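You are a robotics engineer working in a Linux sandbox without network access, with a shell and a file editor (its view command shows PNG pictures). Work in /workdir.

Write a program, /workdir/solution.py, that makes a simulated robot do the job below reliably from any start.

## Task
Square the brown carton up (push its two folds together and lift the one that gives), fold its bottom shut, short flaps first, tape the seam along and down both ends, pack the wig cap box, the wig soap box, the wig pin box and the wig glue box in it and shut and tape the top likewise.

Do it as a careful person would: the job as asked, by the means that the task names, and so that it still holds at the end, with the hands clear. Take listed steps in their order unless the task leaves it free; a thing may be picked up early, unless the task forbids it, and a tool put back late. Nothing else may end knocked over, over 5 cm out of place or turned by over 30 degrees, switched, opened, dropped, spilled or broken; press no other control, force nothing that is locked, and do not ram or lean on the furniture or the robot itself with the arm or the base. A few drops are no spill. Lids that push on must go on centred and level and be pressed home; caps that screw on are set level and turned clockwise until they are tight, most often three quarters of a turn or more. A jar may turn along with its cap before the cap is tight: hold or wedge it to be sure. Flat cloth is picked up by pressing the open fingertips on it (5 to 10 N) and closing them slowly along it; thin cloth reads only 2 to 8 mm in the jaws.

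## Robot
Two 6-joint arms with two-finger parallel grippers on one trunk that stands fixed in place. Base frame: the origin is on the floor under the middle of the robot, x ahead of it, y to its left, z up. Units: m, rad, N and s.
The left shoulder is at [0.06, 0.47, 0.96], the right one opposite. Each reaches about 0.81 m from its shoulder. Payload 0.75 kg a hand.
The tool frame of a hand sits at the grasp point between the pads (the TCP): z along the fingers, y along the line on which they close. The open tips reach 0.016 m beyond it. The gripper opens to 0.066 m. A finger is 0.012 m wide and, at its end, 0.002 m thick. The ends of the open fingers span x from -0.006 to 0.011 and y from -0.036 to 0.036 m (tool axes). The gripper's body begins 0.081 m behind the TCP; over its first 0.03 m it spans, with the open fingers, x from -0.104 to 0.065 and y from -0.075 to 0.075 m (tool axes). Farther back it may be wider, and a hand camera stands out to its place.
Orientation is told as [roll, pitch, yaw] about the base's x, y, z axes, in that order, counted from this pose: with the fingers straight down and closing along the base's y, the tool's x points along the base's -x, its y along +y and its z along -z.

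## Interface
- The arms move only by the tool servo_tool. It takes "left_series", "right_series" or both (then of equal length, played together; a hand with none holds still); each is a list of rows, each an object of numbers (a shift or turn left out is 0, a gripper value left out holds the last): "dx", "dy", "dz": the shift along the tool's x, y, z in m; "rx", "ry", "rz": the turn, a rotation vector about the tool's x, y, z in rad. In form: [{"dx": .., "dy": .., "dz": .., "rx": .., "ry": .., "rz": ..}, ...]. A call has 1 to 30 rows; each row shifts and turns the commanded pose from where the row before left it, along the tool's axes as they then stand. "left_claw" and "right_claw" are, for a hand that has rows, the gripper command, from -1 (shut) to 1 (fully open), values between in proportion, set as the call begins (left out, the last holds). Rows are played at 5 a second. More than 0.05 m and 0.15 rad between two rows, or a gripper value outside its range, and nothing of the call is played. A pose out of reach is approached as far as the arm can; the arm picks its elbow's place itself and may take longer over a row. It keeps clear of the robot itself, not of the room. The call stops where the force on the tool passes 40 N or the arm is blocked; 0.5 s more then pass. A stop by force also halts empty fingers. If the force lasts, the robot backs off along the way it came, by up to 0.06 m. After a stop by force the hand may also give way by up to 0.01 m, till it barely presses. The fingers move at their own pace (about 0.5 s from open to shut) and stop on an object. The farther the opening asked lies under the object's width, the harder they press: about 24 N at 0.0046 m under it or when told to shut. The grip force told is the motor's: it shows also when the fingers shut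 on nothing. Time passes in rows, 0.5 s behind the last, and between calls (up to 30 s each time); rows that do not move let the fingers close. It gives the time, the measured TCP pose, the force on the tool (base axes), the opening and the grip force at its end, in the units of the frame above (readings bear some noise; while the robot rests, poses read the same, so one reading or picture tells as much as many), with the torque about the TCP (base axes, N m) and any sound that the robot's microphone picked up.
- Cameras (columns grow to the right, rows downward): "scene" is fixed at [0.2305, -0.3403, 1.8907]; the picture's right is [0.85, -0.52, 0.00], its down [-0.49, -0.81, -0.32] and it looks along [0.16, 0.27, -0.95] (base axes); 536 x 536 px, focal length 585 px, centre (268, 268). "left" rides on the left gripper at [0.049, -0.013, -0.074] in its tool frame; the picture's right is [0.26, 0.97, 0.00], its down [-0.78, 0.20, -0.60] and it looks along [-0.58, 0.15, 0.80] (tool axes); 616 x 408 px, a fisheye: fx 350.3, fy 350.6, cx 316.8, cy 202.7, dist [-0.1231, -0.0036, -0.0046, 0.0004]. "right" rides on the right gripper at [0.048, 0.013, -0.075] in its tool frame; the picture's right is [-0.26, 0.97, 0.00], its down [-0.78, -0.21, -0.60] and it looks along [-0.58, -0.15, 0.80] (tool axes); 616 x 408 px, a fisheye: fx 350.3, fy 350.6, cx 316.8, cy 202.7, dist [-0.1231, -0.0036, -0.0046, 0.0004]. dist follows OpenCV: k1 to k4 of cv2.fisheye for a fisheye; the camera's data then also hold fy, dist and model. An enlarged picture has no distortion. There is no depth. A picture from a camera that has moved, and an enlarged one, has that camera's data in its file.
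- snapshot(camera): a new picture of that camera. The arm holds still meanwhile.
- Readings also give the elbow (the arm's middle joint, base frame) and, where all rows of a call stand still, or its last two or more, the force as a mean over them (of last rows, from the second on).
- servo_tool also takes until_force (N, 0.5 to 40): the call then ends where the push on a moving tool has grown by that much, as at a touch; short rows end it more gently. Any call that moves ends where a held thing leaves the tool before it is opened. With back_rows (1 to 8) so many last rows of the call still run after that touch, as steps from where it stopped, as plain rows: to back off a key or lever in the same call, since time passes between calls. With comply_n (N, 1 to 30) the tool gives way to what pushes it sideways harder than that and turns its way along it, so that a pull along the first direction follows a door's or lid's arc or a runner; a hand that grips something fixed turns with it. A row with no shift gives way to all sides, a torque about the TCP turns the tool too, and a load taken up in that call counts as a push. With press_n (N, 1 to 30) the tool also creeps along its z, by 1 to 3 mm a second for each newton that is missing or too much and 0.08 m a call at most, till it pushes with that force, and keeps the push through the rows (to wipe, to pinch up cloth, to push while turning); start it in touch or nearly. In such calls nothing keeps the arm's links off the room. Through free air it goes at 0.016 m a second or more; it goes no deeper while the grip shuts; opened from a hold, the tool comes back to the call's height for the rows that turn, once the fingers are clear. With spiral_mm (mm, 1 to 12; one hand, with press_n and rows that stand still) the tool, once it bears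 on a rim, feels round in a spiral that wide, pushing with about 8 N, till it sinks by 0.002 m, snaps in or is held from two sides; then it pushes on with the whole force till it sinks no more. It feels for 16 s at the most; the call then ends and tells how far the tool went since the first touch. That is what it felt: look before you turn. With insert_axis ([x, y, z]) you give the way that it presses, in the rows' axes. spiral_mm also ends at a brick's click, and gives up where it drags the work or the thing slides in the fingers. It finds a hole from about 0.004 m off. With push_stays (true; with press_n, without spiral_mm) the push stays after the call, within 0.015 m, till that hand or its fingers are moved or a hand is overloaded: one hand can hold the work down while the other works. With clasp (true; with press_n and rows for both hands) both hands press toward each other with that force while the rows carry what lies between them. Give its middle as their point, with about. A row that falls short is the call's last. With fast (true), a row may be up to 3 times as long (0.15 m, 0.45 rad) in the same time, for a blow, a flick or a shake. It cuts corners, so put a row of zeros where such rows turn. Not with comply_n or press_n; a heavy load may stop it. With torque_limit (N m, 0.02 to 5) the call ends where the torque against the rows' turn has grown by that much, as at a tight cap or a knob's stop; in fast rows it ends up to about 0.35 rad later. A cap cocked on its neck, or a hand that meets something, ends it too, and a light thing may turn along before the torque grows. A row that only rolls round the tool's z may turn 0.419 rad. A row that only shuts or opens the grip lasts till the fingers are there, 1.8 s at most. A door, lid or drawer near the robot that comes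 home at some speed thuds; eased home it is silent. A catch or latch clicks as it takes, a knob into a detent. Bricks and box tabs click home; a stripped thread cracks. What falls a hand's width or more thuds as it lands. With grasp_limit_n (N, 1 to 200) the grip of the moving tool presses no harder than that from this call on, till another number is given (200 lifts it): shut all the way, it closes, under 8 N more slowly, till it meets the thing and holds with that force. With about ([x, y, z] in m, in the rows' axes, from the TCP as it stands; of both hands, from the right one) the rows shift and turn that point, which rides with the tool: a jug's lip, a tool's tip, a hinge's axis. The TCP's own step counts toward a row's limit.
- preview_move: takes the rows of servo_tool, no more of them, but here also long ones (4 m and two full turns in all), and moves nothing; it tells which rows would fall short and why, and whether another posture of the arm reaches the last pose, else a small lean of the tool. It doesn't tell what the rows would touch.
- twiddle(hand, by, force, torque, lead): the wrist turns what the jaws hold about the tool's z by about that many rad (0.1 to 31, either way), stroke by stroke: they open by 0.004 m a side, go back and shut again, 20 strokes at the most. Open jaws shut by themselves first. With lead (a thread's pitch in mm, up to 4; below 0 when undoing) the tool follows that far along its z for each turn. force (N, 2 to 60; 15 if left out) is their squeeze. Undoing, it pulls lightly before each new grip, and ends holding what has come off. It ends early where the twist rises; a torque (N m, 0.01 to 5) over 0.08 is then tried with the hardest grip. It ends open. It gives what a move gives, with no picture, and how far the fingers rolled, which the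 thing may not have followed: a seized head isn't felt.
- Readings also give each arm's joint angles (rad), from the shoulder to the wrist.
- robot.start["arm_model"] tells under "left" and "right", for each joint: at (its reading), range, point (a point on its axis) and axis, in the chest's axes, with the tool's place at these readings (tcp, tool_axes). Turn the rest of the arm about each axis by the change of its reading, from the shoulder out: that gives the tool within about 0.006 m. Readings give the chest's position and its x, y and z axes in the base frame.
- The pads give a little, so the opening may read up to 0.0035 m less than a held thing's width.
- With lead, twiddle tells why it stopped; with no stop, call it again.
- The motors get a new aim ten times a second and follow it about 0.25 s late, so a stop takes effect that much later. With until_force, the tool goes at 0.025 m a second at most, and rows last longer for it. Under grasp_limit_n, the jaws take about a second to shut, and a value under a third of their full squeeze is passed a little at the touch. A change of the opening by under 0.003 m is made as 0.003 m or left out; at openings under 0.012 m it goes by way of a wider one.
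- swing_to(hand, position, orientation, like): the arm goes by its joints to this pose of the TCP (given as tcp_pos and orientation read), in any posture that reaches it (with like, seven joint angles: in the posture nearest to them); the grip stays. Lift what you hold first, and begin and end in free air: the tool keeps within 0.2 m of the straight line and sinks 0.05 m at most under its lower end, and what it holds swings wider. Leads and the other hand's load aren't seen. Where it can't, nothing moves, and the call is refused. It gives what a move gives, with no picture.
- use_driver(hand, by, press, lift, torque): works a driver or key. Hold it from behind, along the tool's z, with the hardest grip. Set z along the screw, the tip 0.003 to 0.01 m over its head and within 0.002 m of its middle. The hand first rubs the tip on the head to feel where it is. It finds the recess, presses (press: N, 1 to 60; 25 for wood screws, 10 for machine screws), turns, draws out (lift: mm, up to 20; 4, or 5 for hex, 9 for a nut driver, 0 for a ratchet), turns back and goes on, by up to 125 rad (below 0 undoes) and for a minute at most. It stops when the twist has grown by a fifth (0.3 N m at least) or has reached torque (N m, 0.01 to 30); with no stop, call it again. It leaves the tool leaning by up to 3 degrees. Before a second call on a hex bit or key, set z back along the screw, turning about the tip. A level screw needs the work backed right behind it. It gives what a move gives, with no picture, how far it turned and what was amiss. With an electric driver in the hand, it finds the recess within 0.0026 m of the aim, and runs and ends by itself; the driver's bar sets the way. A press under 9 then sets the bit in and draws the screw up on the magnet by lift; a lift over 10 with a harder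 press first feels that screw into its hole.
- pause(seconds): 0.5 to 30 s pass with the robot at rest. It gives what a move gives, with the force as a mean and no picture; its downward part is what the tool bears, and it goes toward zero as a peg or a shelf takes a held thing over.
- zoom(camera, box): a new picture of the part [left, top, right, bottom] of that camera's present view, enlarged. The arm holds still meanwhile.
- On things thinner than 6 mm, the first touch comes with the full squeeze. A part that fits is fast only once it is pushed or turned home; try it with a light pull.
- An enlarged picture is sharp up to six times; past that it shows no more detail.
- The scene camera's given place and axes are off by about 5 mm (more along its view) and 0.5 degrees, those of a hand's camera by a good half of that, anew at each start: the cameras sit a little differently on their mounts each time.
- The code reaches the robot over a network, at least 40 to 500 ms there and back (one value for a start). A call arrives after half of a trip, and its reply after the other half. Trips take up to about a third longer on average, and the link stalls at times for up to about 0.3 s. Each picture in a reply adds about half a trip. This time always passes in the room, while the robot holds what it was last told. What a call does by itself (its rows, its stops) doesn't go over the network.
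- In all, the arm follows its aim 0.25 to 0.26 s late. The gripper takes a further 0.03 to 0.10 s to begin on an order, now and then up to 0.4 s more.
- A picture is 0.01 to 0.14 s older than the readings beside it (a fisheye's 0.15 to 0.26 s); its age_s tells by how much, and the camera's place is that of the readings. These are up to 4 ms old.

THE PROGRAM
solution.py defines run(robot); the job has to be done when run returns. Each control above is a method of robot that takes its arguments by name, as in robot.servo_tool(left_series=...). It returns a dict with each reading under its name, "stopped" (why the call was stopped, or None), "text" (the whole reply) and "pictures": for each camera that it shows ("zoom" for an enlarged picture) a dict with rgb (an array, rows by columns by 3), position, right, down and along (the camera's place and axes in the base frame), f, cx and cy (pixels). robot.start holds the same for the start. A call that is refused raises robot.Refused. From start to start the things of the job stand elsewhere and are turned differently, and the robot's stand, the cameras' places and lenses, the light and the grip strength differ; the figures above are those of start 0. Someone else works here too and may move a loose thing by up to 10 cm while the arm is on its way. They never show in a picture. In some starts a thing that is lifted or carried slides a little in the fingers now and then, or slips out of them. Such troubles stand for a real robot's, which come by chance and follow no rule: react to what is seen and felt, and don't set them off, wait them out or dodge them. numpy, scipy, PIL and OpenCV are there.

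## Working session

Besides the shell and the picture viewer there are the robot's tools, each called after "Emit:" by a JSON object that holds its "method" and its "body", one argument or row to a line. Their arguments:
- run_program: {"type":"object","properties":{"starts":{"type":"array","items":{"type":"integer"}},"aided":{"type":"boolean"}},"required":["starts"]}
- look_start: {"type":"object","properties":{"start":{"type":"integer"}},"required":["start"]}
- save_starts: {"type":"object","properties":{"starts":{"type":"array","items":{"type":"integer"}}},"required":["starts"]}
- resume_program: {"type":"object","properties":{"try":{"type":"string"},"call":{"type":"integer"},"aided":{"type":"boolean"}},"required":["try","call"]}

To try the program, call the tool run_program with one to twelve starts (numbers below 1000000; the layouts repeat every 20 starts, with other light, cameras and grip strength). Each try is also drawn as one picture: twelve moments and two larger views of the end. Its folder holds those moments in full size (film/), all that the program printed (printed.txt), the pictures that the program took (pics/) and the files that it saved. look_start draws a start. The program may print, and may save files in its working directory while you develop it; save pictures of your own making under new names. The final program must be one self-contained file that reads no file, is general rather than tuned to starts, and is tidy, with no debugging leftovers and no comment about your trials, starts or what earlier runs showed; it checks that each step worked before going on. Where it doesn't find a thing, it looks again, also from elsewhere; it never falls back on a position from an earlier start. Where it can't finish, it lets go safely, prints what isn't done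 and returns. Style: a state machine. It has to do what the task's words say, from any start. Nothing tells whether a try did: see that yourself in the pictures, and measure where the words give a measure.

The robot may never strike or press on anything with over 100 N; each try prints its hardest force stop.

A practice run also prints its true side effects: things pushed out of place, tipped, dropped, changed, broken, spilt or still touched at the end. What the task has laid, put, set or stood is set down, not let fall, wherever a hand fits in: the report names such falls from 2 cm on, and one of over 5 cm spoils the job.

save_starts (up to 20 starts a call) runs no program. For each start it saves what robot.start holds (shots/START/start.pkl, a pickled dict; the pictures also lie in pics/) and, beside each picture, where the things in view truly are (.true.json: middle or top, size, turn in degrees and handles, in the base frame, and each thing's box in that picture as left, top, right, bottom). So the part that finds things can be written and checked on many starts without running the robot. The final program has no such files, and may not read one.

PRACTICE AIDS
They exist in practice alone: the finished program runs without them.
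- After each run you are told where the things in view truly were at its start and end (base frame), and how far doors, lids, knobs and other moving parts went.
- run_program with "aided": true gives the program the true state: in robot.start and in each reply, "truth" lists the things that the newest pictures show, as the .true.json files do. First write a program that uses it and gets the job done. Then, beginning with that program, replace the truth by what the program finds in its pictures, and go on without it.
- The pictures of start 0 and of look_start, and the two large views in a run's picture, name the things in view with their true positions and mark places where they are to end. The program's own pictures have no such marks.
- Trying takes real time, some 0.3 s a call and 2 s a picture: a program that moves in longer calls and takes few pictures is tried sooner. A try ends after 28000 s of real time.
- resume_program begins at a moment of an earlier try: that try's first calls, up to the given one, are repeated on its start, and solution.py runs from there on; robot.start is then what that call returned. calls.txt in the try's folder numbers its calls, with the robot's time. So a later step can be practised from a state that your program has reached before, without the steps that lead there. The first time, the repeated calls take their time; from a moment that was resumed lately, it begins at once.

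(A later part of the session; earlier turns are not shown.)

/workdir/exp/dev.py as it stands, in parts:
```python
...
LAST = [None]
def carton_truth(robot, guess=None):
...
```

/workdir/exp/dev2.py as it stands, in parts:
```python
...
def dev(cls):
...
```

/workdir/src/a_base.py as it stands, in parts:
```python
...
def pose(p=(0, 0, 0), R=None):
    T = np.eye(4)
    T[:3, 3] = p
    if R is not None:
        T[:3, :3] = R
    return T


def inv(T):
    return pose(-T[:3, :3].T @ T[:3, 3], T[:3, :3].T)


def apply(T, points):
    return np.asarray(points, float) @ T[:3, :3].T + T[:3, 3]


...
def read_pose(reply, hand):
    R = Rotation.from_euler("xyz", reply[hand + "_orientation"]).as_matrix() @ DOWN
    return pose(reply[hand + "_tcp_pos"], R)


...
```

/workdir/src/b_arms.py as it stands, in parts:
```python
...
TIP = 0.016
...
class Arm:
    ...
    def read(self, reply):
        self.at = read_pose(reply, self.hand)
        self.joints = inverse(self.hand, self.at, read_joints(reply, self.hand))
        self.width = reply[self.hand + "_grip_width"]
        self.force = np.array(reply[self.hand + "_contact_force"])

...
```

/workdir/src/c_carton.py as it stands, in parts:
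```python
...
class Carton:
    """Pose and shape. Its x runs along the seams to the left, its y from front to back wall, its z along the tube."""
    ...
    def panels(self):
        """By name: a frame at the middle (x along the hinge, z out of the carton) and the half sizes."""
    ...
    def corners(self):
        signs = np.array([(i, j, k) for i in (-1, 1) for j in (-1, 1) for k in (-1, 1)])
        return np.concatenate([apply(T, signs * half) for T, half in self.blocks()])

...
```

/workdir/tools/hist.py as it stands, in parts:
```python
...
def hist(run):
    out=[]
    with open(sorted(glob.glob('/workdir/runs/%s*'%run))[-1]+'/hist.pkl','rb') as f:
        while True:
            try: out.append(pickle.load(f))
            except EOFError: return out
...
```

```bash
cd /workdir; cat src/m_hands.py src/p_flaps.py exp/dev.py exp/dev2.py exp/c1.py tools/mk.py tools/last.sh
```

```text
# ---------------------------------------------------------------- the work place

def tip_pose(tip, R, edge=0.0):
    """The tool pose that puts the middle of the fingertips, or an edge of them, at a point."""
    return pose(tip - R @ [edge, 0, TIP], R)


def other(hand):
    return HANDS[hand == "left"]


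class Bench:
    """The robot with what it knows of the things round it."""

    def __init__(self, robot):
        self.robot, self.body = robot, Body(robot)
        self.things, self.carton = {}, None
        self.loads = {hand: np.zeros((0, 4)) for hand in HANDS}

    def shape(self, hand, width=None):
        return np.r_[hand_balls(hand, self.body[hand].width if width is None else width), self.loads[hand]]

    def fixed(self, but=()):
        return TRUNK + [thing for name, thing in self.things.items() if name not in but]

    def arm(self, hand):
        return arm_blocks(hand, self.body[hand].joints, self.body[hand].width)

    def travel(self, hand, q, width=None):
        """Bring a hand to a posture, round all that is known to be in the way."""
        arm = self.body[hand]
        blocks = self.fixed() + [TABLE_TOP] + self.arm(other(hand)) + (self.carton.blocks() if self.carton else [])
        shape = self.shape(hand, max(arm.width, width or 0))
        start = arm.joints if arm.q is None else arm.q
        for cost, through in detours(hand, start, q, shape, blocks)[:3]:
            self.note("travel", hand, round(cost, 1), len(through))
            if cost > 60:
                break
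            try:
                if through[0] is not start:
                    self.body.move(0.2, **{hand: forward(hand, through[0])})
                for posture in through[1:]:
                    self.body.swing(hand, forward(hand, posture), posture)
            except self.robot.Refused:
                self.note("refused")
                start = arm.q
                continue
            claws = {} if width is None else {hand: width}
            if through[-1] is not q or claws:
                self.body.move(0.15, claws, **{hand: forward(hand, q)})
            return
        raise Trouble("the %s hand finds no free way" % hand)

    def enter(self, way, width=None):
        self.note(way.hand, way.key, "cost %.1f gap %.0f graze %.0f" % (way.cost, way.gap * 1000, way.graze * 1000), way.q[0].round(2), way.q[-1].round(2))
        if way.cost > 100:
            raise Trouble("the %s hand can't get at its work" % way.hand)
        self.travel(way.hand, way.q[0], width)

    def park(self, hand):
        """Take a hand out of the way of the work."""
        q = np.array([-0.15 * SIDE[hand] * -1, -0.55, 1.9, 0, 1.3, 0])
        self.travel(hand, q)

    def note(self, *words):
        pass


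# ---------------------------------------------------------------- turning the carton up and folding its flaps

SEAM = rad(40)


def standing(heading):
    return rot(Z, heading)


class Folder(Bench):

    def turn_up(self, place):
        """Pinch the upper one of the near flaps and swing the lying carton under it."""
        k = self.carton
        hinge = np.array([0, (WIDTH + CARD) / 2, -HEIGHT / 2])
        turn = wrap(SEAM - np.arctan2(k.T[1, 0], k.T[0, 0]))

        def rolled(angle, lift=0.015):
            share = min(angle / rad(90), 1)
            return k.on_table(rot(Z, turn * share) @ k.T[:3, :3] @ rot(X, angle), k.T[:2, 3] + share * (place - k.T[:2, 3]), lift)

        def grip(T, bend, slant, flip, along, depth=0.026, aside=0.0, back=0.0):
            R = rot(X, bend) @ rot(Y, -slant) @ aim(Z, flip * Y)
            return T @ tip_pose(hinge + along * X + rot(X, bend) @ [0, aside, depth - FLAP] - back * R[:, 2], R)

        def path(pitch, *hold):
            open_at = k.T @ pose(rot(X, pitch) @ [0, 0, FLAP] - FLAP * Z)
            return ([grip(open_at, pitch, *hold, 0.03, 0.016, back) for back in (0.06, 0)] + [grip(k.T, pitch, *hold)]
                    + [grip(c.T, 0, *hold) for c in tracks[pitch]] + [grip(down.T, 0, *hold, back=back) for back in (0, 0.06)])

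        down = rolled(rad(90), -0.004)
        tracks = {pitch: [rolled(a) for a in np.linspace(pitch + rad(5), rad(95), 10)] for pitch in rad([10, 20, 30, 38])}
        keys = [(pitch, slant, flip, along) for pitch in tracks for slant in rad([-45, -30, -15, 0, 15, 30, 45])
                for flip in (1, -1) for along in (-0.04, 0, 0.04)]
        options = [(key, ((key[0] - rad(15)) / rad(12)) ** 2 + (key[1] / rad(45)) ** 2 + (key[3] / 0.05) ** 2, path(*key)) for key in keys]
        scene = [(k.blocks(but=[("back", "lower")]), [])] * 2
        way = min((choose(hand, options, hand_balls(hand, 0.05), self.fixed(), lambda key: scene, self.body[hand].joints, 0.015)
                   for hand in HANDS), key=lambda way: way.cost)
        hand = way.hand
        self.park(other(hand))
        self.enter(way, 0.06)
        self.body.move(0.06, **{hand: way.path[1]})
        self.body.move(0.03, {hand: 0.0}, rows=4, **{hand: way.path[2]})
        self.note("pinched", self.body[hand].width)
        self.body.move(0.12, **{hand: way.path[3:-2]})
        self.body.move(0.05, **{hand: way.path[-2]})
        self.body.grip(**{hand: 0.03})
        self.body.move(0.08, **{hand: way.path[-1]})
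        self.carton = rolled(rad(90), 0).flipped()

    def pair(self, walls, stages, variants, shared):
        """Plan both hands pushing two facing flaps; stages are (flap angle, reach from the hinge, stand-off)."""
        states = [self.carton.folded(walls.values(), angle) for angle, _, _ in stages]
        best = None
        for cost, offset in shared:
            ways = {}
            for hand in ("right", "left"):
                wall = walls[hand]
                tips = [k.on_flap(wall, r, off) + k.T[:3, :3] @ offset for k, (_, r, off) in zip(states, stages)]
                options = [(key, price, [tip_pose(tip, self.carton.T[:3, :3] @ R) for tip, R in zip(tips, axes)])
                           for key, price, axes in variants[hand]]
                mate = [arm_blocks("right", q, 0) for q in ways["right"].q] if ways else [[]] * len(states)
                mine = [(wall, "upper"), wall]
                near = [(w, "upper") for w in WALLS if k_flat(states[-1], w)]
                scene = [(k.blocks(but=mine + near) + blocks, [k.panels()[name] for name in mine]) for k, blocks in zip(states, mate)]
                ways[hand] = choose(hand, options, hand_balls(hand, 0), self.fixed(), lambda key: scene, self.body[hand].joints)
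            total = cost + sum(way.cost for way in ways.values())
            if best is None or total < best[0]:
                best = total, ways
        return best[1]

    def fold_short(self):
        """Push both short flaps far past level and keep them there, so that they spring back to about level."""
        angles = rad([-5, -5, 0, 20, 40, 60, 80, 100, 120, 135, 152])
        stages = [(a, np.interp(a, rad([90, 130]), [0.055, 0.042]), 0.002) for a in angles]
        stages[:2] = [(angles[0], 0.115, 0.03), (angles[0], 0.055, 0.025)]
        leans = np.interp(angles, rad([0, 90, 130, 160]), rad([35, 20, 8, 0]))
        variants = {hand: [((tilt, flip), 0, [rot(X, rad(tilt)) @ aim(-Z * np.cos(a) - SIDE[hand] * X * np.sin(a), flip * X) for a in leans])
                           for tilt in (-30, -20, -10, 0, 10, 20, 30) for flip in (1, -1)] for hand in HANDS}
        ways = self.pair({"left": "left", "right": "right"}, stages, variants, [((s / 0.04) ** 2, s * Y) for s in (-0.04, -0.02, 0, 0.02, 0.04)])
        for way in ways.values():
            self.enter(way, 0.0)
        self.body.move(0.1, **{hand: way.path[1:3] for hand, way in ways.items()})
        self.body.move(0.07, **{hand: way.path[3:] for hand, way in ways.items()})
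        self.check("short pushed")
        self.robot.pause(seconds=8)
        self.body.move(0.1, **{hand: way.path[:3:-1] + [shifted(way.path[4], 0.05 * Z + 0.03 * SIDE[hand] * self.carton.T[:3, 0])] for hand, way in ways.items()})
        self.carton = self.carton.folded(("left", "right"), rad(92))

    def fold_long(self):
        """Push both long flaps down flat; let go, they stand like a low roof."""
        angles = rad([-10, -10, 0, 15, 30, 45, 60, 75, 90])
        stages = [(a, 0.056, 0.002) for a in angles]
        stages[:2] = [(angles[0], 0.12, 0.03), (angles[0], 0.056, 0.025)]
        stages[-1] = (angles[-1], 0.056, -0.004)
        variants = {hand: [((out, along, spin), (along / 60) ** 2,
                            [rot(X, -SIDE[hand] * rad(out + extra)) @ rot(Y, rad(along)) @ DOWN @ rot(Z, rad(spin))
                             for extra in np.interp(angles, rad([0, 90]), [15, 0])])
                           for out in (0, 12, 24, 36) for along in (-40, -20, 0, 20, 40) for spin in (0, 90, 180, 270)] for hand in HANDS}
        ways = self.pair({"left": "back", "right": "front"}, stages, variants, [((s / 0.04) ** 2, s * X) for s in (-0.04, 0)])
        for way in ways.values():
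            self.enter(way, 0.0)
        self.body.move(0.1, **{hand: way.path[1:3] for hand, way in ways.items()})
        self.body.move(0.06, **{hand: way.path[3:] for hand, way in ways.items()})
        self.check("long pushed")
        self.robot.pause(seconds=5)
        self.body.move(0.1, **{hand: way.path[:3:-1] + [shifted(way.path[4], 0.04 * Z + 0.03 * SIDE[hand] * self.carton.T[:3, 1])] for hand, way in ways.items()})
        self.carton = self.carton.folded(("front", "back"), rad(52))


def k_flat(k, wall):
    return wall in ("front", "back") and k.flaps[FLAPS.index((wall, "upper"))] > 1 or wall in ("left", "right") and k.flaps[4] > 1




# ---- DEV
import pickle, time, base64, zlib
np.set_printoptions(precision=4, suppress=True, linewidth=200)
LOG = open('log.txt', 'w')
BODY = []
def log(*a):
    print(*a, file=LOG); LOG.flush()
KNOWN = ('time', 'tcp_pos', 'orientation', 'contact_force', 'mean force', 'wrist_torque', 'grip_width', 'grip_force', 'joint angles', '_elbow', "z of", 'chest position', 'chest axes', 'taken', 'stops so far')
class Spy:
    def __init__(self, robot, n=0):
        self.r = robot; self.start = robot.start; self.n = n; self.Refused = robot.Refused
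        self.truth = {}; self.hist = []; self.t = 0; self.see(robot.start); self.shots = []
    def see(self, r):
        self.t = r.get('time', self.t)
        self.fresh = {t['name'].replace('brown carton ', ''): t for t in r.get('truth', [])}
        self.truth.update(self.fresh)
    def __getattr__(self, k):
        f = getattr(self.r, k)
        def g(**kw):
            r = f(**kw); self.n += 1; self.see(r)
            extra = [l for l in r['text'].split('\n') if not l.split(':')[0].endswith(KNOWN) and 'of its own' not in l]
            if extra: log('  .. call', self.n, k, extra)
            arms = {h: dict(BODY[0][h].__dict__) for h in HANDS} if BODY else None
            with open('hist.pkl', 'ab') as o: pickle.dump((self.n, k, {a: b for a, b in r.items() if a not in ('pictures',)}, arms), o)
            return r
        return g
def flaps(robot):
    return ' '.join('%s=%.4g' % (''.join(w[0] for w in k.split()), v['now']) for k, v in sorted(robot.fresh.items()) if 'now' in v and not (k in ('back wall', 'right wall') and 'left wall' in robot.fresh) and (abs(v['now']) > 0.6))
def thing(robot, k):
    t = robot.truth.get(k)
    return None if t is None else '%s%s y%s t%s' % ('' if k in robot.fresh else 'OLD', t.get('centre', t.get('top')), t.get('yaw'), t.get('tilt'))
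def status(b, tag=''):
    r = b.robot
    I = lambda v: ','.join('%d' % round(x) for x in v)
    log('[%d t%.0f] %s' % (r.n, r.t, tag), ' '.join('%s %s m %s F %s w%.0f' % (h[0].upper(), I(b[h].at[:3, 3] * 1000), I(b[h].miss() * 1000), I(b[h].force), b[h].width * 1000) for h in HANDS if b[h].goal is not None), '|', flaps(r), thing(r, 'brown carton') or '')
def shot(b, name, at=None, size=0.25, cam='scene'):
    from PIL import Image, ImageDraw
    r = b.robot
    if at is None:
        p = r.snapshot(camera=cam)['pictures'][cam]
    else:
        c = SCENE; d = np.array(at) - c['position']; z = d @ c['along']
        u, v = c['cx'] + c['f'] * (d @ c['right']) / z, c['cy'] + c['f'] * (d @ c['down']) / z; h = min(size * c['f'] / z, 267)
        u, v = np.clip(u, h, 536 - h), np.clip(v, h, 536 - h)
        p = r.zoom(camera='scene', box=[int(u - h), int(v - h), int(u + h), int(v + h)])['pictures']['zoom']
    Image.fromarray(p['rgb']).save('s%03d_%s.png' % (r.n, name))
    return p
def checkpoint(b, name, extra=None):
    pickle.dump(dict(n=b.robot.n, arms={h: b[h].__dict__ for h in HANDS}, scene={k: v for k, v in SCENE.items() if k != 'rgb'}, extra=extra, truth=b.robot.truth), open('ck_%s.pkl' % name, 'wb'))
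    log('== checkpoint', name, b.robot.n)
def begin(robot):
    global SCENE
    if CK is None:
        b = Body(Spy(robot)); SCENE = robot.start['pictures']['scene']; BODY.append(b); return b, None
    ck = pickle.loads(zlib.decompress(base64.b64decode(CK)))
    b = Body.__new__(Body); b.robot = Spy(robot, ck['n']); b.arms = {h: Arm(h) for h in HANDS}
    for h in HANDS: b[h].__dict__.update(ck['arms'][h])
    SCENE = ck['scene']; b.robot.truth = {**ck['truth'], **b.robot.truth}
    BODY.append(b)
    return b, ck['extra']
def gun_truth(robot, hint=None):
    t = robot.truth['red tape gun']; c = np.array(t['centre']); d = np.array(t['handles'][0]) - c
    if hint is None: return pose(c, rot(Z, rad(t['yaw'])))
    def f(v):
        R = rot(v) @ hint
        return np.r_[(R @ [-0.0935, -0.0175, 0] - d) / 0.001, (np.degrees(np.arccos(np.clip(R[2, 2], -1, 1))) - t['tilt']) / 0.5, (R[:, 1] - hint[:, 1]) * 3]
    return pose(c, rot(least_squares(f, np.zeros(3)).x) @ hint)
def gstat(b, tag, hand='left', quiet=False):
    t = b.robot.truth['red tape gun']; A = b[hand].at; d = unit(np.array(t['centre']) - t['handles'][0]); y = A[:3, 1]
    x = unit(d - y * (d @ y)); G = gun_truth(b.robot, np.column_stack([x, y, np.cross(x, y)])); T = inv(A) @ G
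    gx, gy = T[:3, 0], T[:3, 1]
    if not quiet: status(b, tag)
    log('     gun%s tcp-in-gun %s pivot %.0f play %.1f twist %.1f roller %s foot %.3f grip %.0f' % ('' if 'red tape gun' in b.robot.fresh else ' OLD', (inv(T)[:3, 3] * 1000).round(), np.degrees(np.arctan2(gx[2], -gx[0])), np.degrees(np.arcsin(gx[1])), np.degrees(np.arcsin(T[1, 2])), (apply(G, [0.1415, -0.0505, 0.003]) * 1000).round(), t['foot_top_z'][0], b.reply[hand + '_grip_force']))
    return G
HOLD = pose([-0.106, -0.0175, -0.006], np.column_stack([-Z, Y, X]))
ROLLER = np.array([0.1415, -0.0505, 0.003])
def gun_at(p, beta, t, n=Z):
    c, s = np.cos(rad(beta)), np.sin(rad(beta)); x, y = -(c * t + s * n), c * n - s * t
    R = np.column_stack([x, y, np.cross(x, y)])
    return pose(p - R @ ROLLER, R) @ HOLD
def tip_pose(tip, R, offset=(0, 0, TIP)):
    return pose(np.asarray(tip) - R @ offset, R)
LIKE = np.array([0, 0, 1.5, 0, 1.5, 0])
LAST = [None]
def carton_truth(robot, guess=None):
    F = robot.fresh; flaps = np.zeros(8); corner = None
    SIM = dict(lower='bottom', upper='top')
    for i, (w, e) in enumerate(FLAPS):
        t = robot.truth.get('%s %s flap' % (w, SIM[e]))
        if t: flaps[i] = rad(t['now'])
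    for src in (robot.truth, F):
        for k in ('back wall', 'right wall', 'left wall'):
            if k in src: corner = rad(180 - src[k]['now'] if k == 'back wall' else src[k]['now'])
    guess = guess if guess is not None else LAST[0].T if LAST[0] is not None else pose([0.45, 0.1, 0.75], np.column_stack([Y, Z, X]))
    def make(v): return Carton(pose(guess[:3, 3] + v[:3], rot(v[3:]) @ guess[:3, :3]), corner, flaps)
    def f(v):
        c = make(v); r = [v * 1e-4]
        for k, (T, half) in c.panels().items():
            name = 'brown carton' if k == 'front' else k + ' wall' if isinstance(k, str) else '%s %s flap' % (k[0], SIM[k[1]])
            if name in F:
                r.append(T[:3, 3] - F[name]['centre'])
                if 'pivot' in F[name] and not isinstance(k, str): r.append(T[:3, 3] - T[:3, 1] * FLAP / 2 - F[name]['pivot'])
        return np.concatenate(r)
    s = least_squares(f, np.zeros(6)); c = make(s.x); c.err = np.abs(s.fun).max(); LAST[0] = c
    return c
def cstat(b, tag='', quiet=False):
    c = carton_truth(b.robot); I = lambda v: ','.join('%d' % round(x) for x in v); R = c.T[:3, :3]
    if not quiet:
        r = b.robot; log('[%d t%.0f] %s' % (r.n, r.t, tag), ' '.join('%s %s m %s F %s w%.0f' % (h[0].upper(), I(b[h].at[:3, 3] * 1000), I(b[h].miss() * 1000), I(b[h].force), b[h].width * 1000) for h in HANDS if b[h].goal is not None))
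    log('     carton %s ex az%.0f el%.0f ez %s corner %.1f bottom %s top %s (err %.0f n%d)' % (I(c.T[:3, 3] * 1000), np.degrees(np.arctan2(R[1, 0], R[0, 0])), np.degrees(np.arcsin(R[2, 0])), I(R[:, 2] * 100), np.degrees(c.corner), I(np.degrees(c.flaps[:4])), I(np.degrees(c.flaps[4:])), c.err * 1000, sum('flap' in k or 'wall' in k for k in b.robot.fresh)))
    return c
def statics(robot):
    out = {}
    for k, t in robot.truth.items():
        if k.startswith('wig') or 'tray' in k or k == 'red tape gun':
            if abs(t['centre'][2] - 0.76) < 0.03: out[k] = (pose(t['centre'], rot(Z, rad(t['yaw']))), np.array(t['size']) / 2)
    return out
def dev(cls):
    class Dev(cls):
        def __init__(self, robot):
            b, extra = begin(robot)
            cls.__init__(self, b.robot) if CK is None else None
            self.robot, self.body = b.robot, b
            if isinstance(extra, dict):
                state = dict(extra); LAST[0] = Carton(state.pop('LAST'))
                if state.get('carton') is not None: state['carton'] = Carton(*state['carton'])
                self.__dict__.update(state)
            else:
                self.things, self.carton, self.loads = statics(b.robot), None, {hand: np.zeros((0, 4)) for hand in HANDS}
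                if extra is not None: LAST[0] = Carton(extra[-1] if isinstance(extra, tuple) else extra)
        def note(self, *w): log('   ', *w)
        def check(self, tag): return cstat(self.body, tag)
        def true_carton(self, tag='', snap=True):
            if snap: self.robot.snapshot(camera='scene')
            if LAST[0] is not None and self.carton is not None:
                cands = [self.carton.T @ np.diag(d) for d in ([1., 1, 1, 1], [1., -1, -1, 1], [-1., -1, 1, 1], [-1., 1, -1, 1])]
                fits = [carton_truth(self.robot, T) for T in cands]; LAST[0] = min(fits, key=lambda c: c.err)
            k = cstat(self.body, tag)
            if k.T[2, 2] < -0.7: k = k.flipped()
            if k.T[:3, 0] @ [0.6, 0.8, 0] < 0: k = Carton(k.T @ np.diag([-1., -1, 1, 1]), k.corner, k.flaps[[2, 3, 0, 1, 6, 7, 4, 5]])
            self.carton = k
            return k
        def save(self, name):
            state = {k: v for k, v in self.__dict__.items() if k not in ('robot', 'body')}
            if self.carton is not None: state['carton'] = (self.carton.T, self.carton.corner, self.carton.flaps)
            checkpoint(self.body, name, dict(state, LAST=LAST[0].T if LAST[0] is not None else pose()))
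        def shot(self, name='s', size=0.25):
            shot(self.body, name, self.carton.T[:3, 3] + 0.04 * Z, size); self.robot.snapshot(camera='scene')
    return Dev
def run(robot):
    j = dev(Folder)(robot)
    j.true_carton(); j.turn_up(np.array([0.385, 0.11])); j.true_carton('legs'); j.shot(); j.save('legs')
    j.fold_short(); j.true_carton('short'); j.shot(); j.save('short')
    j.fold_long(); j.true_carton('long'); j.shot(); j.save('long')
# usage: mk.py EXPFILE [RUN CKNAME]
import sys,glob,base64,zlib,pickle
src=''.join(open(f).read() for f in sorted(glob.glob('src/[a-y]_*.py')))
ck='None'
if len(sys.argv)>2:
    run=glob.glob('runs/%s*'%sys.argv[2])[0]
    raw=open('%s/ck_%s.pkl'%(run,sys.argv[3]),'rb').read()
    ck=repr(base64.b64encode(zlib.compress(raw)).decode())
    print('resume',run,'call',pickle.loads(raw)['n'])
out=src+open('exp/dev.py').read()+open('exp/dev2.py').read()+'CK = %s\n'%ck+open(sys.argv[1]).read()
compile(out,'solution.py','exec')
open('solution.py','w').write(out)
#!/bin/bash
# print log of the last run and build a montage of its dev shots
d=$(ls -d runs/* | tail -1); [ -n "$1" ] && d=$(ls -d runs/$1* | tail -1)
echo $d; cut -c1-260 $d/log.txt | tail -${N:-70}
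python3 -c "from PIL import Image; Image.new(\"RGB\",(8,8)).save(\"/tmp/m.png\")"
fs=$(ls $d/s[0-9]*.png 2>/dev/null); [ -n "$fs" ] && python3 tools/mont.py /tmp/m.png ${C:-4} ${W:-420} $fs
```

```bash
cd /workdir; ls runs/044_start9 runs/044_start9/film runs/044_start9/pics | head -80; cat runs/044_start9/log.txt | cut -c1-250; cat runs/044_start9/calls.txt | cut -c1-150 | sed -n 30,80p
```

```text
runs/044_start9:
calls.txt
ck_legs.pkl
ck_short.pkl
film
film.png
hist.pkl
log.txt
pics
printed.txt
s050_s.png
s062_s.png
solution.py

runs/044_start9/film:
00_73s.png
01_74s.png
02_82s.png
03_87s.png
04_94s.png
05_96s.png
06_102s.png
07_118s.png
08_121s.png
09_122s.png
10_139s.png
11_139s.png

runs/044_start9/pics:
051_scene.json
051_scene.png
052_scene.json
052_scene.png
066_scene.json
066_scene.png
067_zoom.json
067_zoom.png
068_scene.json
068_scene.png
081_scene.json
081_scene.png
082_zoom.json
082_zoom.png
083_scene.json
083_scene.png
[38 t74]  L 400,237,852 m 1,0,1 F 8,-5,-8 w0 R 400,-108,938 m 0,1,-2 F 15,11,-4 w0
     carton 398,77,819 ex az86 el0 ez 100,-7,0 corner 92.3 bottom 0,0,0,0 top 0,0,0,0 (err 1 n9)
    travel left 1.5 2
    right (np.float64(0.6632251157578453), np.float64(-0.5235987755982988), -1, -0.04) cost 6.7 gap 16 graze inf [ 1.46  0.34  1.91 -1.44  0.73  0.78] [ 1.04  0.4   1.21 -0.2   1.04  0.4 ]
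    travel right 1.5 2
    pinched 0.0032
[49 t95] legs L 340,512,1135 m 0,1,5 F 4,1,-1 w0 R 373,1,1029 m -1,0,0 F 12,20,3 w30
     carton 410,76,886 ex az47 el-0 ez 31,-28,-91 corner 84.0 bottom 0,0,-6,0 top 2,0,0,0 (err 1 n11)
== checkpoint legs 51
    right (0, 1) cost 6.0 gap 9 graze 5 [ 1.37  0.22  1.46 -0.7   1.17  2.16] [ 1.13  0.87  0.7  -0.42  1.66  1.84]
    travel right 2.0 2
    left (-10, 1) cost 3.9 gap 12 graze -1 [-0.23  0.34  1.32 -0.84  1.38  0.83] [-0.64  0.36  1.66 -0.19  0.53  0.24]
    travel left 0.5 2
[58 t110] short pushed L 484,127,926 m -1,-2,1 F -13,9,2 w0 R 369,-7,930 m 1,1,1 F -14,-31,-4 w0
     carton 489,-1,866 ex az48 el0 ez 0,0,-100 corner 83.7 bottom 0,0,-7,0 top 0,0,2,0 (err 1 n11)
[61 t121] short L 479,171,1049 m 0,0,3 F -9,3,-7 w0 R 327,-6,1051 m 0,1,0 F 8,22,4 w0
     carton 490,-1,866 ex az48 el-0 ez 0,0,-100 corner 83.6 bottom 0,0,-7,0 top 0,0,2,0 (err 1 n10)
== checkpoint short 63
    right (24, -40, 180) cost 1.4 gap 26 graze 5 [0.35 0.55 1.11 0.91 1.16 2.67] [0.63 0.47 1.57 0.86 0.61 2.5 ]
    travel right 1.0 3
    left (24, 20, 90) cost 0.4 gap 30 graze 15 [-0.78  0.09  1.7  -0.5   0.72  0.35] [-0.77  0.69  1.06 -0.4   1.    0.19]
    travel left 0.5 2
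[70 t133] long pushed L 460,-1,958 m 7,2,30 F -16,19,13 w0 R 477,-65,939 m 8,-4,13 F 8,0,17 w0
     carton 501,10,866 ex az46 el0 ez 1,-1,-100 corner 13.2 bottom 10,-8,11,-12 top -8,0,-2,0 (err 1 n11)
30 56.7 s servo_tool
31 58.2 s servo_tool
32 60.1 s servo_tool
33 61.9 s servo_tool
34 67.5 s pause
35 73.2 s pause
36 73.4 s zoom
37 73.8 s snapshot
38 74.3 s snapshot
39 76.2 s servo_tool
40 78.6 s swing_to
41 81.9 s swing_to
42 83.2 s servo_tool
43 85.1 s servo_tool
44 87.2 s servo_tool
45 90.9 s servo_tool
46 92.2 s servo_tool
47 93.9 s servo_tool
48 95.4 s servo_tool
49 95.5 s snapshot
50 95.9 s zoom
51 96.4 s snapshot
52 98.7 s servo_tool
53 100.9 s swing_to
54 102.3 s servo_tool
55 104.2 s swing_to
56 105.1 s servo_tool
57 106.8 s servo_tool
58 109.7 s servo_tool
59 118.4 s pause
60 121.0 s servo_tool
61 121.2 s snapshot
62 121.6 s zoom
63 122.0 s snapshot
64 124.2 s swing_to
65 126.2 s swing_to
66 127.1 s servo_tool
67 128.5 s swing_to
68 129.4 s servo_tool
69 131.1 s servo_tool
70 133.4 s servo_tool
71 139.1 s pause
```

```bash
cd /workdir; cat exp/e9.py exp/p1.py exp/g2.py; cat tools/rect.py tools/hist.py tools/lay.py tools/mont.py
```

```text
def run(robot):
    b, _ = begin(robot); robot = b.robot
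    k = cstat(b, quiet=True)
    def hand(side, p, e, t, lean=0):
        along = -side * t * np.cos(rad(e)) - Z * np.sin(rad(e))
        return tip_pose(p, rot(t, rad(-lean)) @ aim(along, side * np.cross(t, Z)), (-0.005, 0, TIP))
    c = k.T[:3, 3].copy(); c[2] = TABLE; t = unit(k.T[:3, 0] * [1, 1, 0])
    b.swing('left', hand(1, c + 0.21 * t + 0.15 * Z, 70, t, 15), LIKE)
    b.swing('right', hand(-1, c - 0.2 * t + 0.15 * Z, 60, t), LIKE)
    robot.snapshot(camera='scene')
    L = lambda dy, z, e=71, lean=15: hand(1, c + (0.185 + dy) * t + z * Z, e, t, lean)
    Rr = lambda dy, z, e=60: hand(-1, c + (-0.185 + dy) * t + z * Z, e, t)
    h, F = 0.0035, 18
    b.move(left=[L(0.02, 0.03), L(0.015, 0.014)], right=[Rr(-0.02, 0.03), Rr(-0.018, 0.016)], claws=dict(left=0, right=0))
    zl = b.touch('left', -Z, 0.03, 0.008)[2, 3] - L(0, 0)[2, 3]
    zr = b.touch('right', -Z, 0.03, 0.008)[2, 3] - Rr(0, 0)[2, 3]
    b.move(0.03, left=L(0.012, zl), right=Rr(-0.015, zr + h))
    b.move(0.03, left=L(-0.008, zl), right=Rr(0.008, zr + h))
    yl, yr = -0.008 + b['left'].miss() @ t, 0.008 + b['right'].miss() @ t
    log('zl %.1f zr %.1f yl %.1f yr %.1f' % (zl * 1e3, zr * 1e3, yl * 1e3, yr * 1e3))
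    for hnd in HANDS: b[hnd].goal = shifted(b[hnd].goal, t * (b[hnd].miss() @ t)); b[hnd].q = inverse(hnd, b[hnd].goal, b[hnd].q); b[hnd].lead[:] = 0
    b.move(rows=4, left=b['left'].goal, right=b['right'].goal, push=dict(left=-F * t - 5 * Z, right=F * t)); cstat(b, 'pressed')
    def at(a, th):
        s = np.interp(a, (0, 20, 85), (0, 0, 0.09)); w, th_ = rad(a - th), rad(th)
        A = np.array([0.22 * (np.cos(th_) - 1) - s, 0.22 * np.sin(th_)]); C = np.array([0.15 * (1 - np.cos(w)) - s, 0.15 * np.sin(w) - 0.005])
        el, er, lean = np.interp(a, (25, 90), (71, 42)), np.interp(a, (25, 90, 160), (60, 52, 35)), np.interp(a, (25, 90), (15, 5))
        return L(yl + A[0], zl + A[1], el, lean), Rr(yr + C[0], zr + h + C[1], er)
    def go(a, th, F, sp=0.04, tell=False):
        l, r = at(a, th); edge = lambda T: apply(T, (-0.005, 0, TIP)); u = unit(edge(l) - edge(r))
        b.move(sp, left=l, right=r, push=dict(left=-F * u - 5 * Z * (a < 25), right=F * u))
        d = np.linalg.norm(edge(b['left'].at) - yl * t - (zl - 0.0035) * Z - edge(b['right'].at) + yr * t + (zr + h - 0.0087) * Z)
        if not tell: cstat(b, quiet=True); return
        cstat(b, 'a %d (felt %.1f)' % (a, np.degrees(np.arccos(np.clip((d * d - 0.22 ** 2 - 0.15 ** 2) / 0.066, -1, 1)))))
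    for a, th, F in ((11, 0, 18), (20, 0, 13), (30, 0, 10), (45, 2, 7), (60, 4, 6), (75, 6, 5), (90, 9, 4)):
        go(a, th, F, 0.02 if a < 25 else 0.04)
    for a in (101, 112, 122, 129): go(a, max(9, a - 90), 4, 0.05, a > 120)
    go(131, 41, 5, 0.04, True)
    for _ in range(3): robot.pause(seconds=5); cstat(b)
    for a in (120, 108, 96, 88): go(a, max(0, a - 88), 1, 0.05, a < 100)
    l0, r0 = b['left'].goal, b['right'].goal
    b.move(0.04, left=shifted(l0, 0.02 * t + 0.005 * Z), right=shifted(r0, -0.04 * t + 0.01 * Z)); cstat(b, 'released')
    b.move(left=shifted(l0, 0.04 * t + 0.1 * Z), right=shifted(r0, -0.06 * t + 0.03 * Z))
    for _ in range(2): robot.pause(seconds=5); cstat(b)
    shot(b, 's', c + 0.05 * Z, 0.3); robot.snapshot(camera='scene')
    checkpoint(b, 'square', (c, t, zl, zr, carton_truth(robot).T))
def run(robot):
    b, (c, t, zl, zr, T0) = begin(robot); robot = b.robot
    robot.snapshot(camera='scene'); carton_truth(robot, T0); k = cstat(b); T = k.T; t = unit(T[:3, 0] * [1, 1, 0])
    S = statics(robot)
    hinge = np.array([0, WIDTH / 2 + CARD / 2, -HEIGHT / 2])
    def axes(e, az, flip): return rot(X, rad(e)) @ rot(Y, rad(-az)) @ aim(Z, flip * Y)
    def pinch(K, e, az, flip, depth=0.026, back=0.0):
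        R = axes(e, az, flip); p = hinge + rot(X, rad(e)) @ [0, 0, -(FLAP - depth)]
        return K @ tip_pose(p - back * R[:, 2], R)
    def around(e, az, flip, back=0.0):
        R = axes(e, az, flip); edge = hinge - FLAP * Z
        return T @ tip_pose(edge + rot(X, rad(e)) @ [0, 0.06 / 2 - 0.014, 0.03] - back * R[:, 2], R)
    pts = np.array([apply(P, np.array([[i, j, 0] for i in (-1, 1) for j in (-1, 1)]) * h) for P, h in Carton(pose()).panels().values()]).reshape(-1, 3)
    def at(deg, lift, yaw):
        R = rot(Z, rad(yaw) * min(deg / 90, 1)) @ rot(t, rad(deg)) @ T[:3, :3]; p = T[:3, 3] + min(deg / 90, 1) * np.array([-0.02, 0.03, 0]); p[2] = TABLE + 0.0017 - (pts @ R[2]).min() + lift
        return pose(p, R)
    def path(e, az, flip, yaw):
        return [around(e, az, flip, 0.055), around(e, az, flip), pinch(T, e, az, flip)] + [pinch(at(d, 0.015, yaw), 0, az, flip) for d in np.linspace(e + 5, 100, 12)] + [pinch(at(90, 0, yaw), 0, az, flip, back=0.05)]
    opts = [((e, az, flip, yaw), ((e - 10) / 15) ** 2 + (az / 40) ** 2 + ((yaw + 25) / 20) ** 2, path(e, az, flip, yaw)) for e in (10, 15, 20, 25, 30) for az in (0, 15, 30, 45) for flip in (1, -1) for yaw in (0, -15, -30)]
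    P = k.panels(); others = [v for n, v in P.items() if n != ('back', 'bottom')]
    w = choose('left', opts, hand_balls('left', 0.05), S, [others] * 2 + [[]] * 14, b['left'].joints, ample=0.015)
    log(w.key, w.cost, w.gap, w.q[0], w.q[-1]); e, az, flip, yaw = w.key
    b.move(right=shifted(b['right'].goal, [0, -0.1, 0.05]))
    transit(b, 'left', w.path[0], w.q[0], S + list(P.values()))
    b.grip(left=0.06); shot(b, 'l', cam='left')
    b.move(0.05, left=w.path[1]); shot(b, 'l', cam='left'); robot.snapshot(camera='scene'); cstat(b, 'around')
    b.move(0.02, left=w.path[2], claws=dict(left=0.0), rows=4); cstat(b, 'pinched'); shot(b, 'l', cam='left'); robot.snapshot(camera='scene')
    for i in (3, 6, 9, 12):
        b.move(0.1, left=w.path[i:i + 3]); k = cstat(b, 'rolled %d' % i)
    shot(b, 's', k.T[:3, 3], 0.3); robot.snapshot(camera='scene')
    b.move(0.04, left=pinch(at(90, 0.0, yaw), 0, az, flip)); cstat(b, 'down')
    b.grip(left=0.03)
    b.move(0.06, left=w.path[-1]); k = cstat(b, 'off')
    shot(b, 's', k.T[:3, 3], 0.3); robot.snapshot(camera='scene')
    checkpoint(b, 'legs', k.T)
def run(robot):
    b, _ = begin(robot); robot = b.robot
    like = np.array([0, 0, 1.5, 0, 1.5, 0])
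    G = gun_truth(robot)
    H = pose([-0.09, -0.0175, 0.0], DOWN)
    b.swing('left', shifted(G @ H, 0.15 * Z), like)
    b.swing('right', pose([0.35, -0.35, 1.0], DOWN), like)
    b.move(left=shifted(G @ H, 0.04 * Z)); b.move(0.05, left=G @ H); b.settle('left')
    b.grip(left=0.0); gstat(b, 'gripped')
    for dz in (0.08, 0.16, 0.20, 0.23, 0.26, 0.32):
        b.move(0.08, left=shifted(G @ H, dz * Z + 0.25 * dz * X)); gstat(b, 'lift %g' % dz)
    shot(b, 'lifted', cam='left'); shot(b, 'lifted', G[:3, 3] + 0.15 * Z, 0.25)
    top = b['left'].goal
    for lim in (12, 8, 6):
        b.grip(rows=8, limit=lim, left=0.0); gstat(b, 'limit %d' % lim)
    b.grip(rows=4, limit=200, left=0.0); gstat(b, 'firm')
    shot(b, 'hang', cam='left'); shot(b, 'hang', G[:3, 3] + 0.15 * Z, 0.25)
    checkpoint(b, 'hang', (G, H))
    top = pose([0.42, 0.25, 1.08], DOWN)
    b.move(left=top); gstat(b, 'over')
    for a in (-20, -45, -70, 0, 20, 45, 0):
        b.move(left=pose(top[:3, 3], rot(X, rad(a)) @ DOWN)); gstat(b, 'roll %d' % a)
import json,numpy as np,cv2
from PIL import Image
def load(p):
    c=json.load(open(p.replace('.png','.json')))
    for k in('position','right','down','along'): c[k]=np.array(c[k])
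    c['rgb']=np.array(Image.open(p).convert('RGB')); return c
def proj(c,P):
    d=np.asarray(P,float)-c['position']
    x,y,z=d@c['right'],d@c['down'],d@c['along']
    if c.get('model')=='fisheye':
        r=np.hypot(x,y)+1e-12; t=np.arctan2(r,z); k=c['dist']
        td=t*(1+k[0]*t**2+k[1]*t**4+k[2]*t**6+k[3]*t**8)
        return np.stack([c['cx']+c['f']*td*x/r,c['cy']+c['fy']*td*y/r],-1)
    return np.stack([c['cx']+c['f']*x/z,c['cy']+c.get('fy',c['f'])*y/z],-1)
def ray(c,u,v):
    x,y=(u-c['cx'])/c['f'],(v-c['cy'])/c.get('fy',c['f'])
    if c.get('model')=='fisheye':
        td=np.hypot(x,y);t=td;k=c['dist']
        for _ in range(30): t=td/(1+k[0]*t**2+k[1]*t**4+k[2]*t**6+k[3]*t**8)
        d=np.sin(t)*(x*c['right']+y*c['down'])/max(td,1e-9)+np.cos(t)*c['along']
    else: d=x*c['right']+y*c['down']+c['along']
    return d/np.linalg.norm(d)
def hit(c,u,v,z):
    d=ray(c,u,v); return c['position']+d*(z-c['position'][2])/d[2]
def plan(c,o,ex,ey,W,H,res):
    u,v=np.meshgrid(np.arange(W)-W/2,np.arange(H)-H/2)
    P=np.array(o)+u[...,None]*res*np.array(ex)-v[...,None]*res*np.array(ey)
    m=proj(c,P).astype(np.float32)-0.5
    return cv2.remap(c['rgb'],m[...,0],m[...,1],cv2.INTER_CUBIC)
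def grid(im,res,step=0.01):
    H,W=im.shape[:2]; o=im.copy()
    for k in range(-60,61):
        x=int(round(W/2+k*step/res)); y=int(round(H/2-k*step/res))
        col=(255,255,255) if k%5 else (0,255,255)
        cv2.line(o,(x,0),(x,H),col,1); cv2.line(o,(0,y),(W,y),col,1)
    o=cv2.addWeighted(o,0.25,im,0.75,0)
    for k in range(-60,61,5):
        x=int(round(W/2+k*step/res)); y=int(round(H/2-k*step/res))
        cv2.putText(o,str(int(round(k*step*1000))),(x+2,12),0,0.4,(0,0,255)); cv2.putText(o,str(int(round(k*step*1000))),(2,y-2),0,0.4,(0,0,255))
    return o
import pickle,glob
exec(open('/workdir/src/a_base.py').read()); exec(open('/workdir/src/b_arms.py').read())
np.set_printoptions(precision=3,suppress=True,linewidth=200)
def hist(run):
    out=[]
    with open(sorted(glob.glob('/workdir/runs/%s*'%run))[-1]+'/hist.pkl','rb') as f:
        while True:
            try: out.append(pickle.load(f))
            except EOFError: return out
def jac(h,q):
    T=forward(h,q);J=np.zeros((6,6))
    for i in range(6):
        d=np.zeros(6);d[i]=1e-5;U=forward(h,q+d)
        J[:3,i]=(U-T)[:3,3]/1e-5;J[3:,i]=rotvec(U[:3,:3]@T[:3,:3].T)/1e-5
    return J
import json,glob,pickle,numpy as np
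def things(s):
    T={}
    for f in glob.glob('/workdir/shots/%d/pics/*.true.json'%s):
        d=json.load(open(f))
        for t in (d if isinstance(d,list) else d['things']): T[t['name']]=t
    return T
def root(T):
    for k,off in (('brown carton',[0,0,0]),('brown carton back wall',[0,.15,0]),('brown carton front top flap',[-.089,0,0]),('brown carton back top flap',[-.089,.15,0]),('brown carton back bottom flap',[.089,.15,0])):
        if k in T: return np.array(T[k]['centre'])+off
if __name__=='__main__':
  for s in range(20):
    T=things(s); c=root(T)
    g=T.get('red tape gun'); bx=[T[k] for k in T if k.startswith('wig')]
    print(s, c[:2].round(3), 'gun',(np.array(g['centre'])-c)[:2].round(3),g['yaw'], ' '.join('%s(%d,%d,%d)'%(b['name'][4],*((np.array(b['centre'])-c)[:2]*1000),int(b['yaw'])) for b in sorted(bx,key=lambda b:b['centre'][0])), [(k,((np.array(T[k]['centre'])-c)[:2]*1000).round().tolist(),T[k]['yaw']) for k in T if 'carton' not in k and 'wig' not in k and 'gun' not in k and 'packing' not in k])
import sys
from PIL import Image, ImageDraw
def mont(out,cols,files,w=None):
    ims=[Image.open(f).convert('RGB') for f in files]
    if w: ims=[i.resize((w,int(i.height*w/i.width)),Image.LANCZOS) for i in ims]
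    W=max(i.width for i in ims);H=max(i.height for i in ims)
    M=Image.new('RGB',(W*cols,H*((len(ims)+cols-1)//cols)))
    for k,i in enumerate(ims):
        M.paste(i,(W*(k%cols),H*(k//cols)))
        ImageDraw.Draw(M).text((W*(k%cols)+3,H*(k//cols)+3),'/'.join(files[k].split('/')[-2:])[-44:],fill=(255,255,0))
    M.save(out)
if __name__=='__main__':
    mont(sys.argv[1],int(sys.argv[2]),sys.argv[4:],int(sys.argv[3]) or None)
```

```bash
cd /workdir; python3 tools/mont.py /tmp/m.png 4 400 runs/044_start9/film/03* runs/044_start9/film/04* runs/044_start9/film/05* runs/044_start9/s050_s.png runs/044_start9/film/06* runs/044_start9/film/07* runs/044_start9/s062_s.png runs/044_start9/film/11*
```

```text
(no output)
```

View /tmp/m.png

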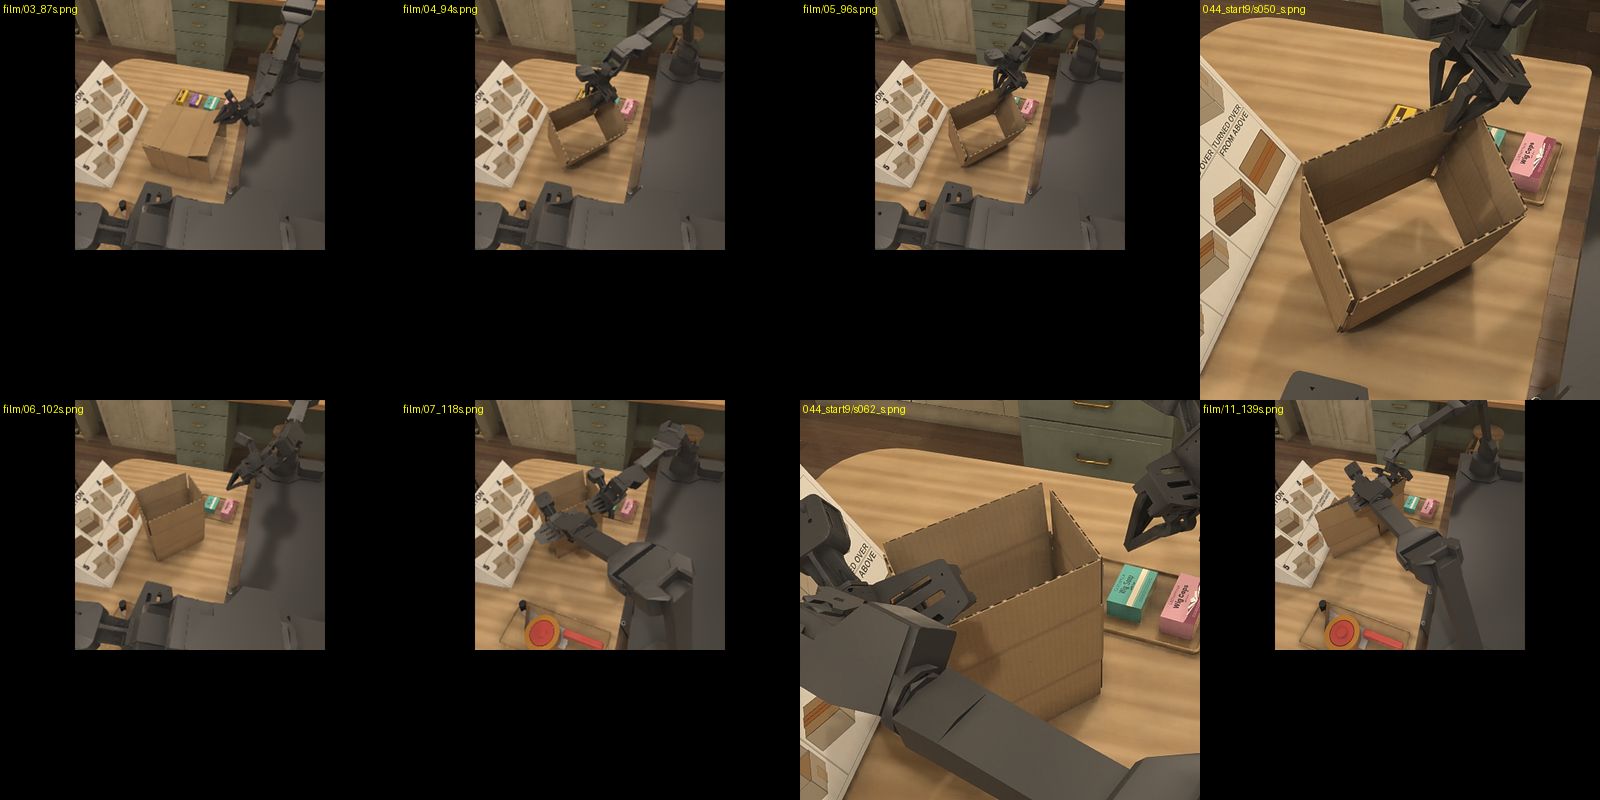

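```bash
cd /workdir; cat > /tmp/h44.py <<'EOF'
import sys
exec(open('/workdir/tools/hist.py').read())
exec(open('/workdir/src/c_carton.py').read())
src=open('/workdir/exp/dev.py').read()
exec(src[src.index('LAST = [None]'):src.index('def cstat')])
class R: pass
r=R(); r.truth={}
LAST[0]=Carton(pose([.398,.077,.819],np.column_stack([Y,Z,X])))
for n,k,rep,arms in hist(sys.argv[1]):
    if n>int(sys.argv[2]): break
    r.fresh={t['name'].replace('brown carton ',''):t for t in rep.get('truth',[])}; r.truth.update(r.fresh)
    if not r.fresh: continue
    c=carton_truth(r); A=read_pose(rep,'right') if 'right_tcp_pos' in rep else None
    if A is None: continue
    F=c.panels()['back','lower'][0]
    loc=inv(F)@A
    print(n,k,(c.T[:3,3]*1000).round(),'ez',c.T[:3,2].round(2),'corner %.0f'%np.degrees(c.corner),np.degrees(c.flaps).round(),'low %.3f'%c.corners()[:,2].min(),'tip in flap',(apply(loc,[0,0,TIP])*1000).round(),'z',loc[:3,2].round(2),'y',loc[:3,1].round(2),'w %.1f'%(rep['right_grip_width']*1000))
EOF
python3 /tmp/h44.py 044 53
```

```text
39 servo_tool [398.  77. 819.] ez [ 1.   -0.07 -0.  ] corner 92 [ 0.  0.  0. -0.  0.  0.  0. -0.] low 0.740 tip in flap [-180. -102.   31.] z [ 0.61  0.05 -0.79] y [-0.07  1.    0.  ] w 0.0
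40 swing_to [398.  77. 819.] ez [ 1.   -0.07  0.  ] corner 92 [ 0.  0.  0. -0. -0.  0.  0. -0.] low 0.740 tip in flap [-180. -102.   31.] z [ 0.61  0.05 -0.79] y [-0.07  1.    0.  ] w 0.0
41 swing_to [398.  77. 819.] ez [ 1.   -0.07 -0.  ] corner 92 [ 0.  0.  0. -0. -0.  0.  0. -0.] low 0.740 tip in flap [-99.  53.  99.] z [ 0.49 -0.69 -0.54] y [-0.01  0.62 -0.79] w 0.0
42 servo_tool [398.  77. 819.] ez [ 1.   -0.07  0.  ] corner 92 [ 0.  0.  0. -0. -0.  0.  0. -0.] low 0.740 tip in flap [-74.  46.  27.] z [ 0.5  -0.68 -0.53] y [-0.    0.61 -0.79] w 60.0
43 servo_tool [398.  77. 819.] ez [ 1.   -0.07  0.  ] corner 92 [ 0.  0.  0. -0. -0.  0.  0. -0.] low 0.740 tip in flap [-43.   5.  -7.] z [ 0.5  -0.68 -0.54] y [-0.    0.62 -0.79] w 60.0
44 servo_tool [393.  76. 824.] ez [ 0.99 -0.08 -0.08] corner 91 [  0.   0. -24.  -0.   3.   0.   0.  -0.] low 0.740 tip in flap [-42.   6.   2.] z [ 0.5  -0.85 -0.13] y [ 0.01  0.16 -0.99] w 3.2
45 servo_tool [408.  79. 881.] ez [ 0.28 -0.26 -0.92] corner 85 [  0.   0. -18.  -0.  10.   0.   0.   0.] low 0.739 tip in flap [-35.  15.   5.] z [ 0.55 -0.83 -0.06] y [ 0.12  0.15 -0.98] w 3.5
46 servo_tool [414.  77. 880.] ez [ 0.25 -0.22 -0.94] corner 86 [ 0.  0. -7. -0. 11.  0.  0.  0.] low 0.739 tip in flap [-35.  14.   5.] z [ 0.56 -0.82 -0.08] y [ 0.13  0.19 -0.97] w 4.1
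47 servo_tool [406.  84. 884.] ez [ 0.33 -0.3  -0.9 ] corner 86 [ 0.  0. -6. -0.  6.  0.  0.  0.] low 0.740 tip in flap [-37. -30.  -6.] z [ 0.51 -0.83 -0.23] y [ 0.13  0.34 -0.93] w 30.2
48 servo_tool [410.  76. 886.] ez [ 0.31 -0.28 -0.91] corner 84 [ 0.  0. -6. -0.  2.  0.  0.  0.] low 0.740 tip in flap [-64.  18.  -7.] z [ 0.5  -0.84 -0.21] y [ 0.13  0.31 -0.94] w 30.2
52 servo_tool [476.  14. 866.] ez [-0. -0. -1.] corner 84 [ 0. -0. -7.  0.  1.  0.  0.  0.] low 0.740 tip in flap [-145.  182. -154.] z [ 0.5  -0.85  0.16] y [ 0.12 -0.11 -0.99] w 30.2
53 swing_to [476.  14. 866.] ez [-0. -0. -1.] corner 84 [ 0. -0. -7.  0.  1.  0.  1.  0.] low 0.740 tip in flap [-146.   77. -214.] z [ 0.59 -0.7   0.41] y [ 0.8   0.51 -0.3 ] w 30.2
```

```bash
cd /workdir; cat >> /tmp/h44.py <<'EOF'
for n,k,rep,arms in hist(sys.argv[1]):
    if 43<=n<=49 and 'right_tcp_pos' in rep:
        A=read_pose(rep,'right'); G=arms['right']['goal']
        print(n,(apply(A,[0,0,TIP])*1000).round(),(apply(G,[0,0,TIP])*1000).round(),A[:3,2].round(2),rep['right_contact_force'])
EOF
python3 /tmp/h44.py 044 53 | tail -8
```

```text
52 servo_tool [476.  14. 866.] ez [-0. -0. -1.] corner 84 [ 0. -0. -7.  0.  1.  0.  0.  0.] low 0.740 tip in flap [-145.  182. -154.] z [ 0.5  -0.85  0.16] y [ 0.12 -0.11 -0.99] w 30.2
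53 swing_to [476.  14. 866.] ez [-0. -0. -1.] corner 84 [ 0. -0. -7.  0.  1.  0.  1.  0.] low 0.740 tip in flap [-146.   77. -214.] z [ 0.59 -0.7   0.41] y [ 0.8   0.51 -0.3 ] w 30.2
43 [302.  43. 888.] [302.  43. 890.] [ 0.72  0.45 -0.54] [-4.7, -15.0, 3.6]
44 [308.  41. 928.] [305.  43. 926.] [ 0.72  0.45 -0.53] [0.7, -1.9, -8.8]
45 [ 418.   14. 1010.] [409.  19. 981.] [ 0.38  0.4  -0.84] [14.1, 14.6, 14.9]
46 [ 423.   14. 1004.] [404.  25. 963.] [ 0.45  0.35 -0.82] [-5.0, -24.4, 16.7]
47 [405.  27. 969.] [404.  25. 963.] [ 0.39  0.33 -0.86] [1.1, 0.8, 7.4]
48 [ 380.    6. 1015.] [ 381.    6. 1015.] [ 0.38  0.32 -0.86] [12.1, 20.4, 2.8]
```

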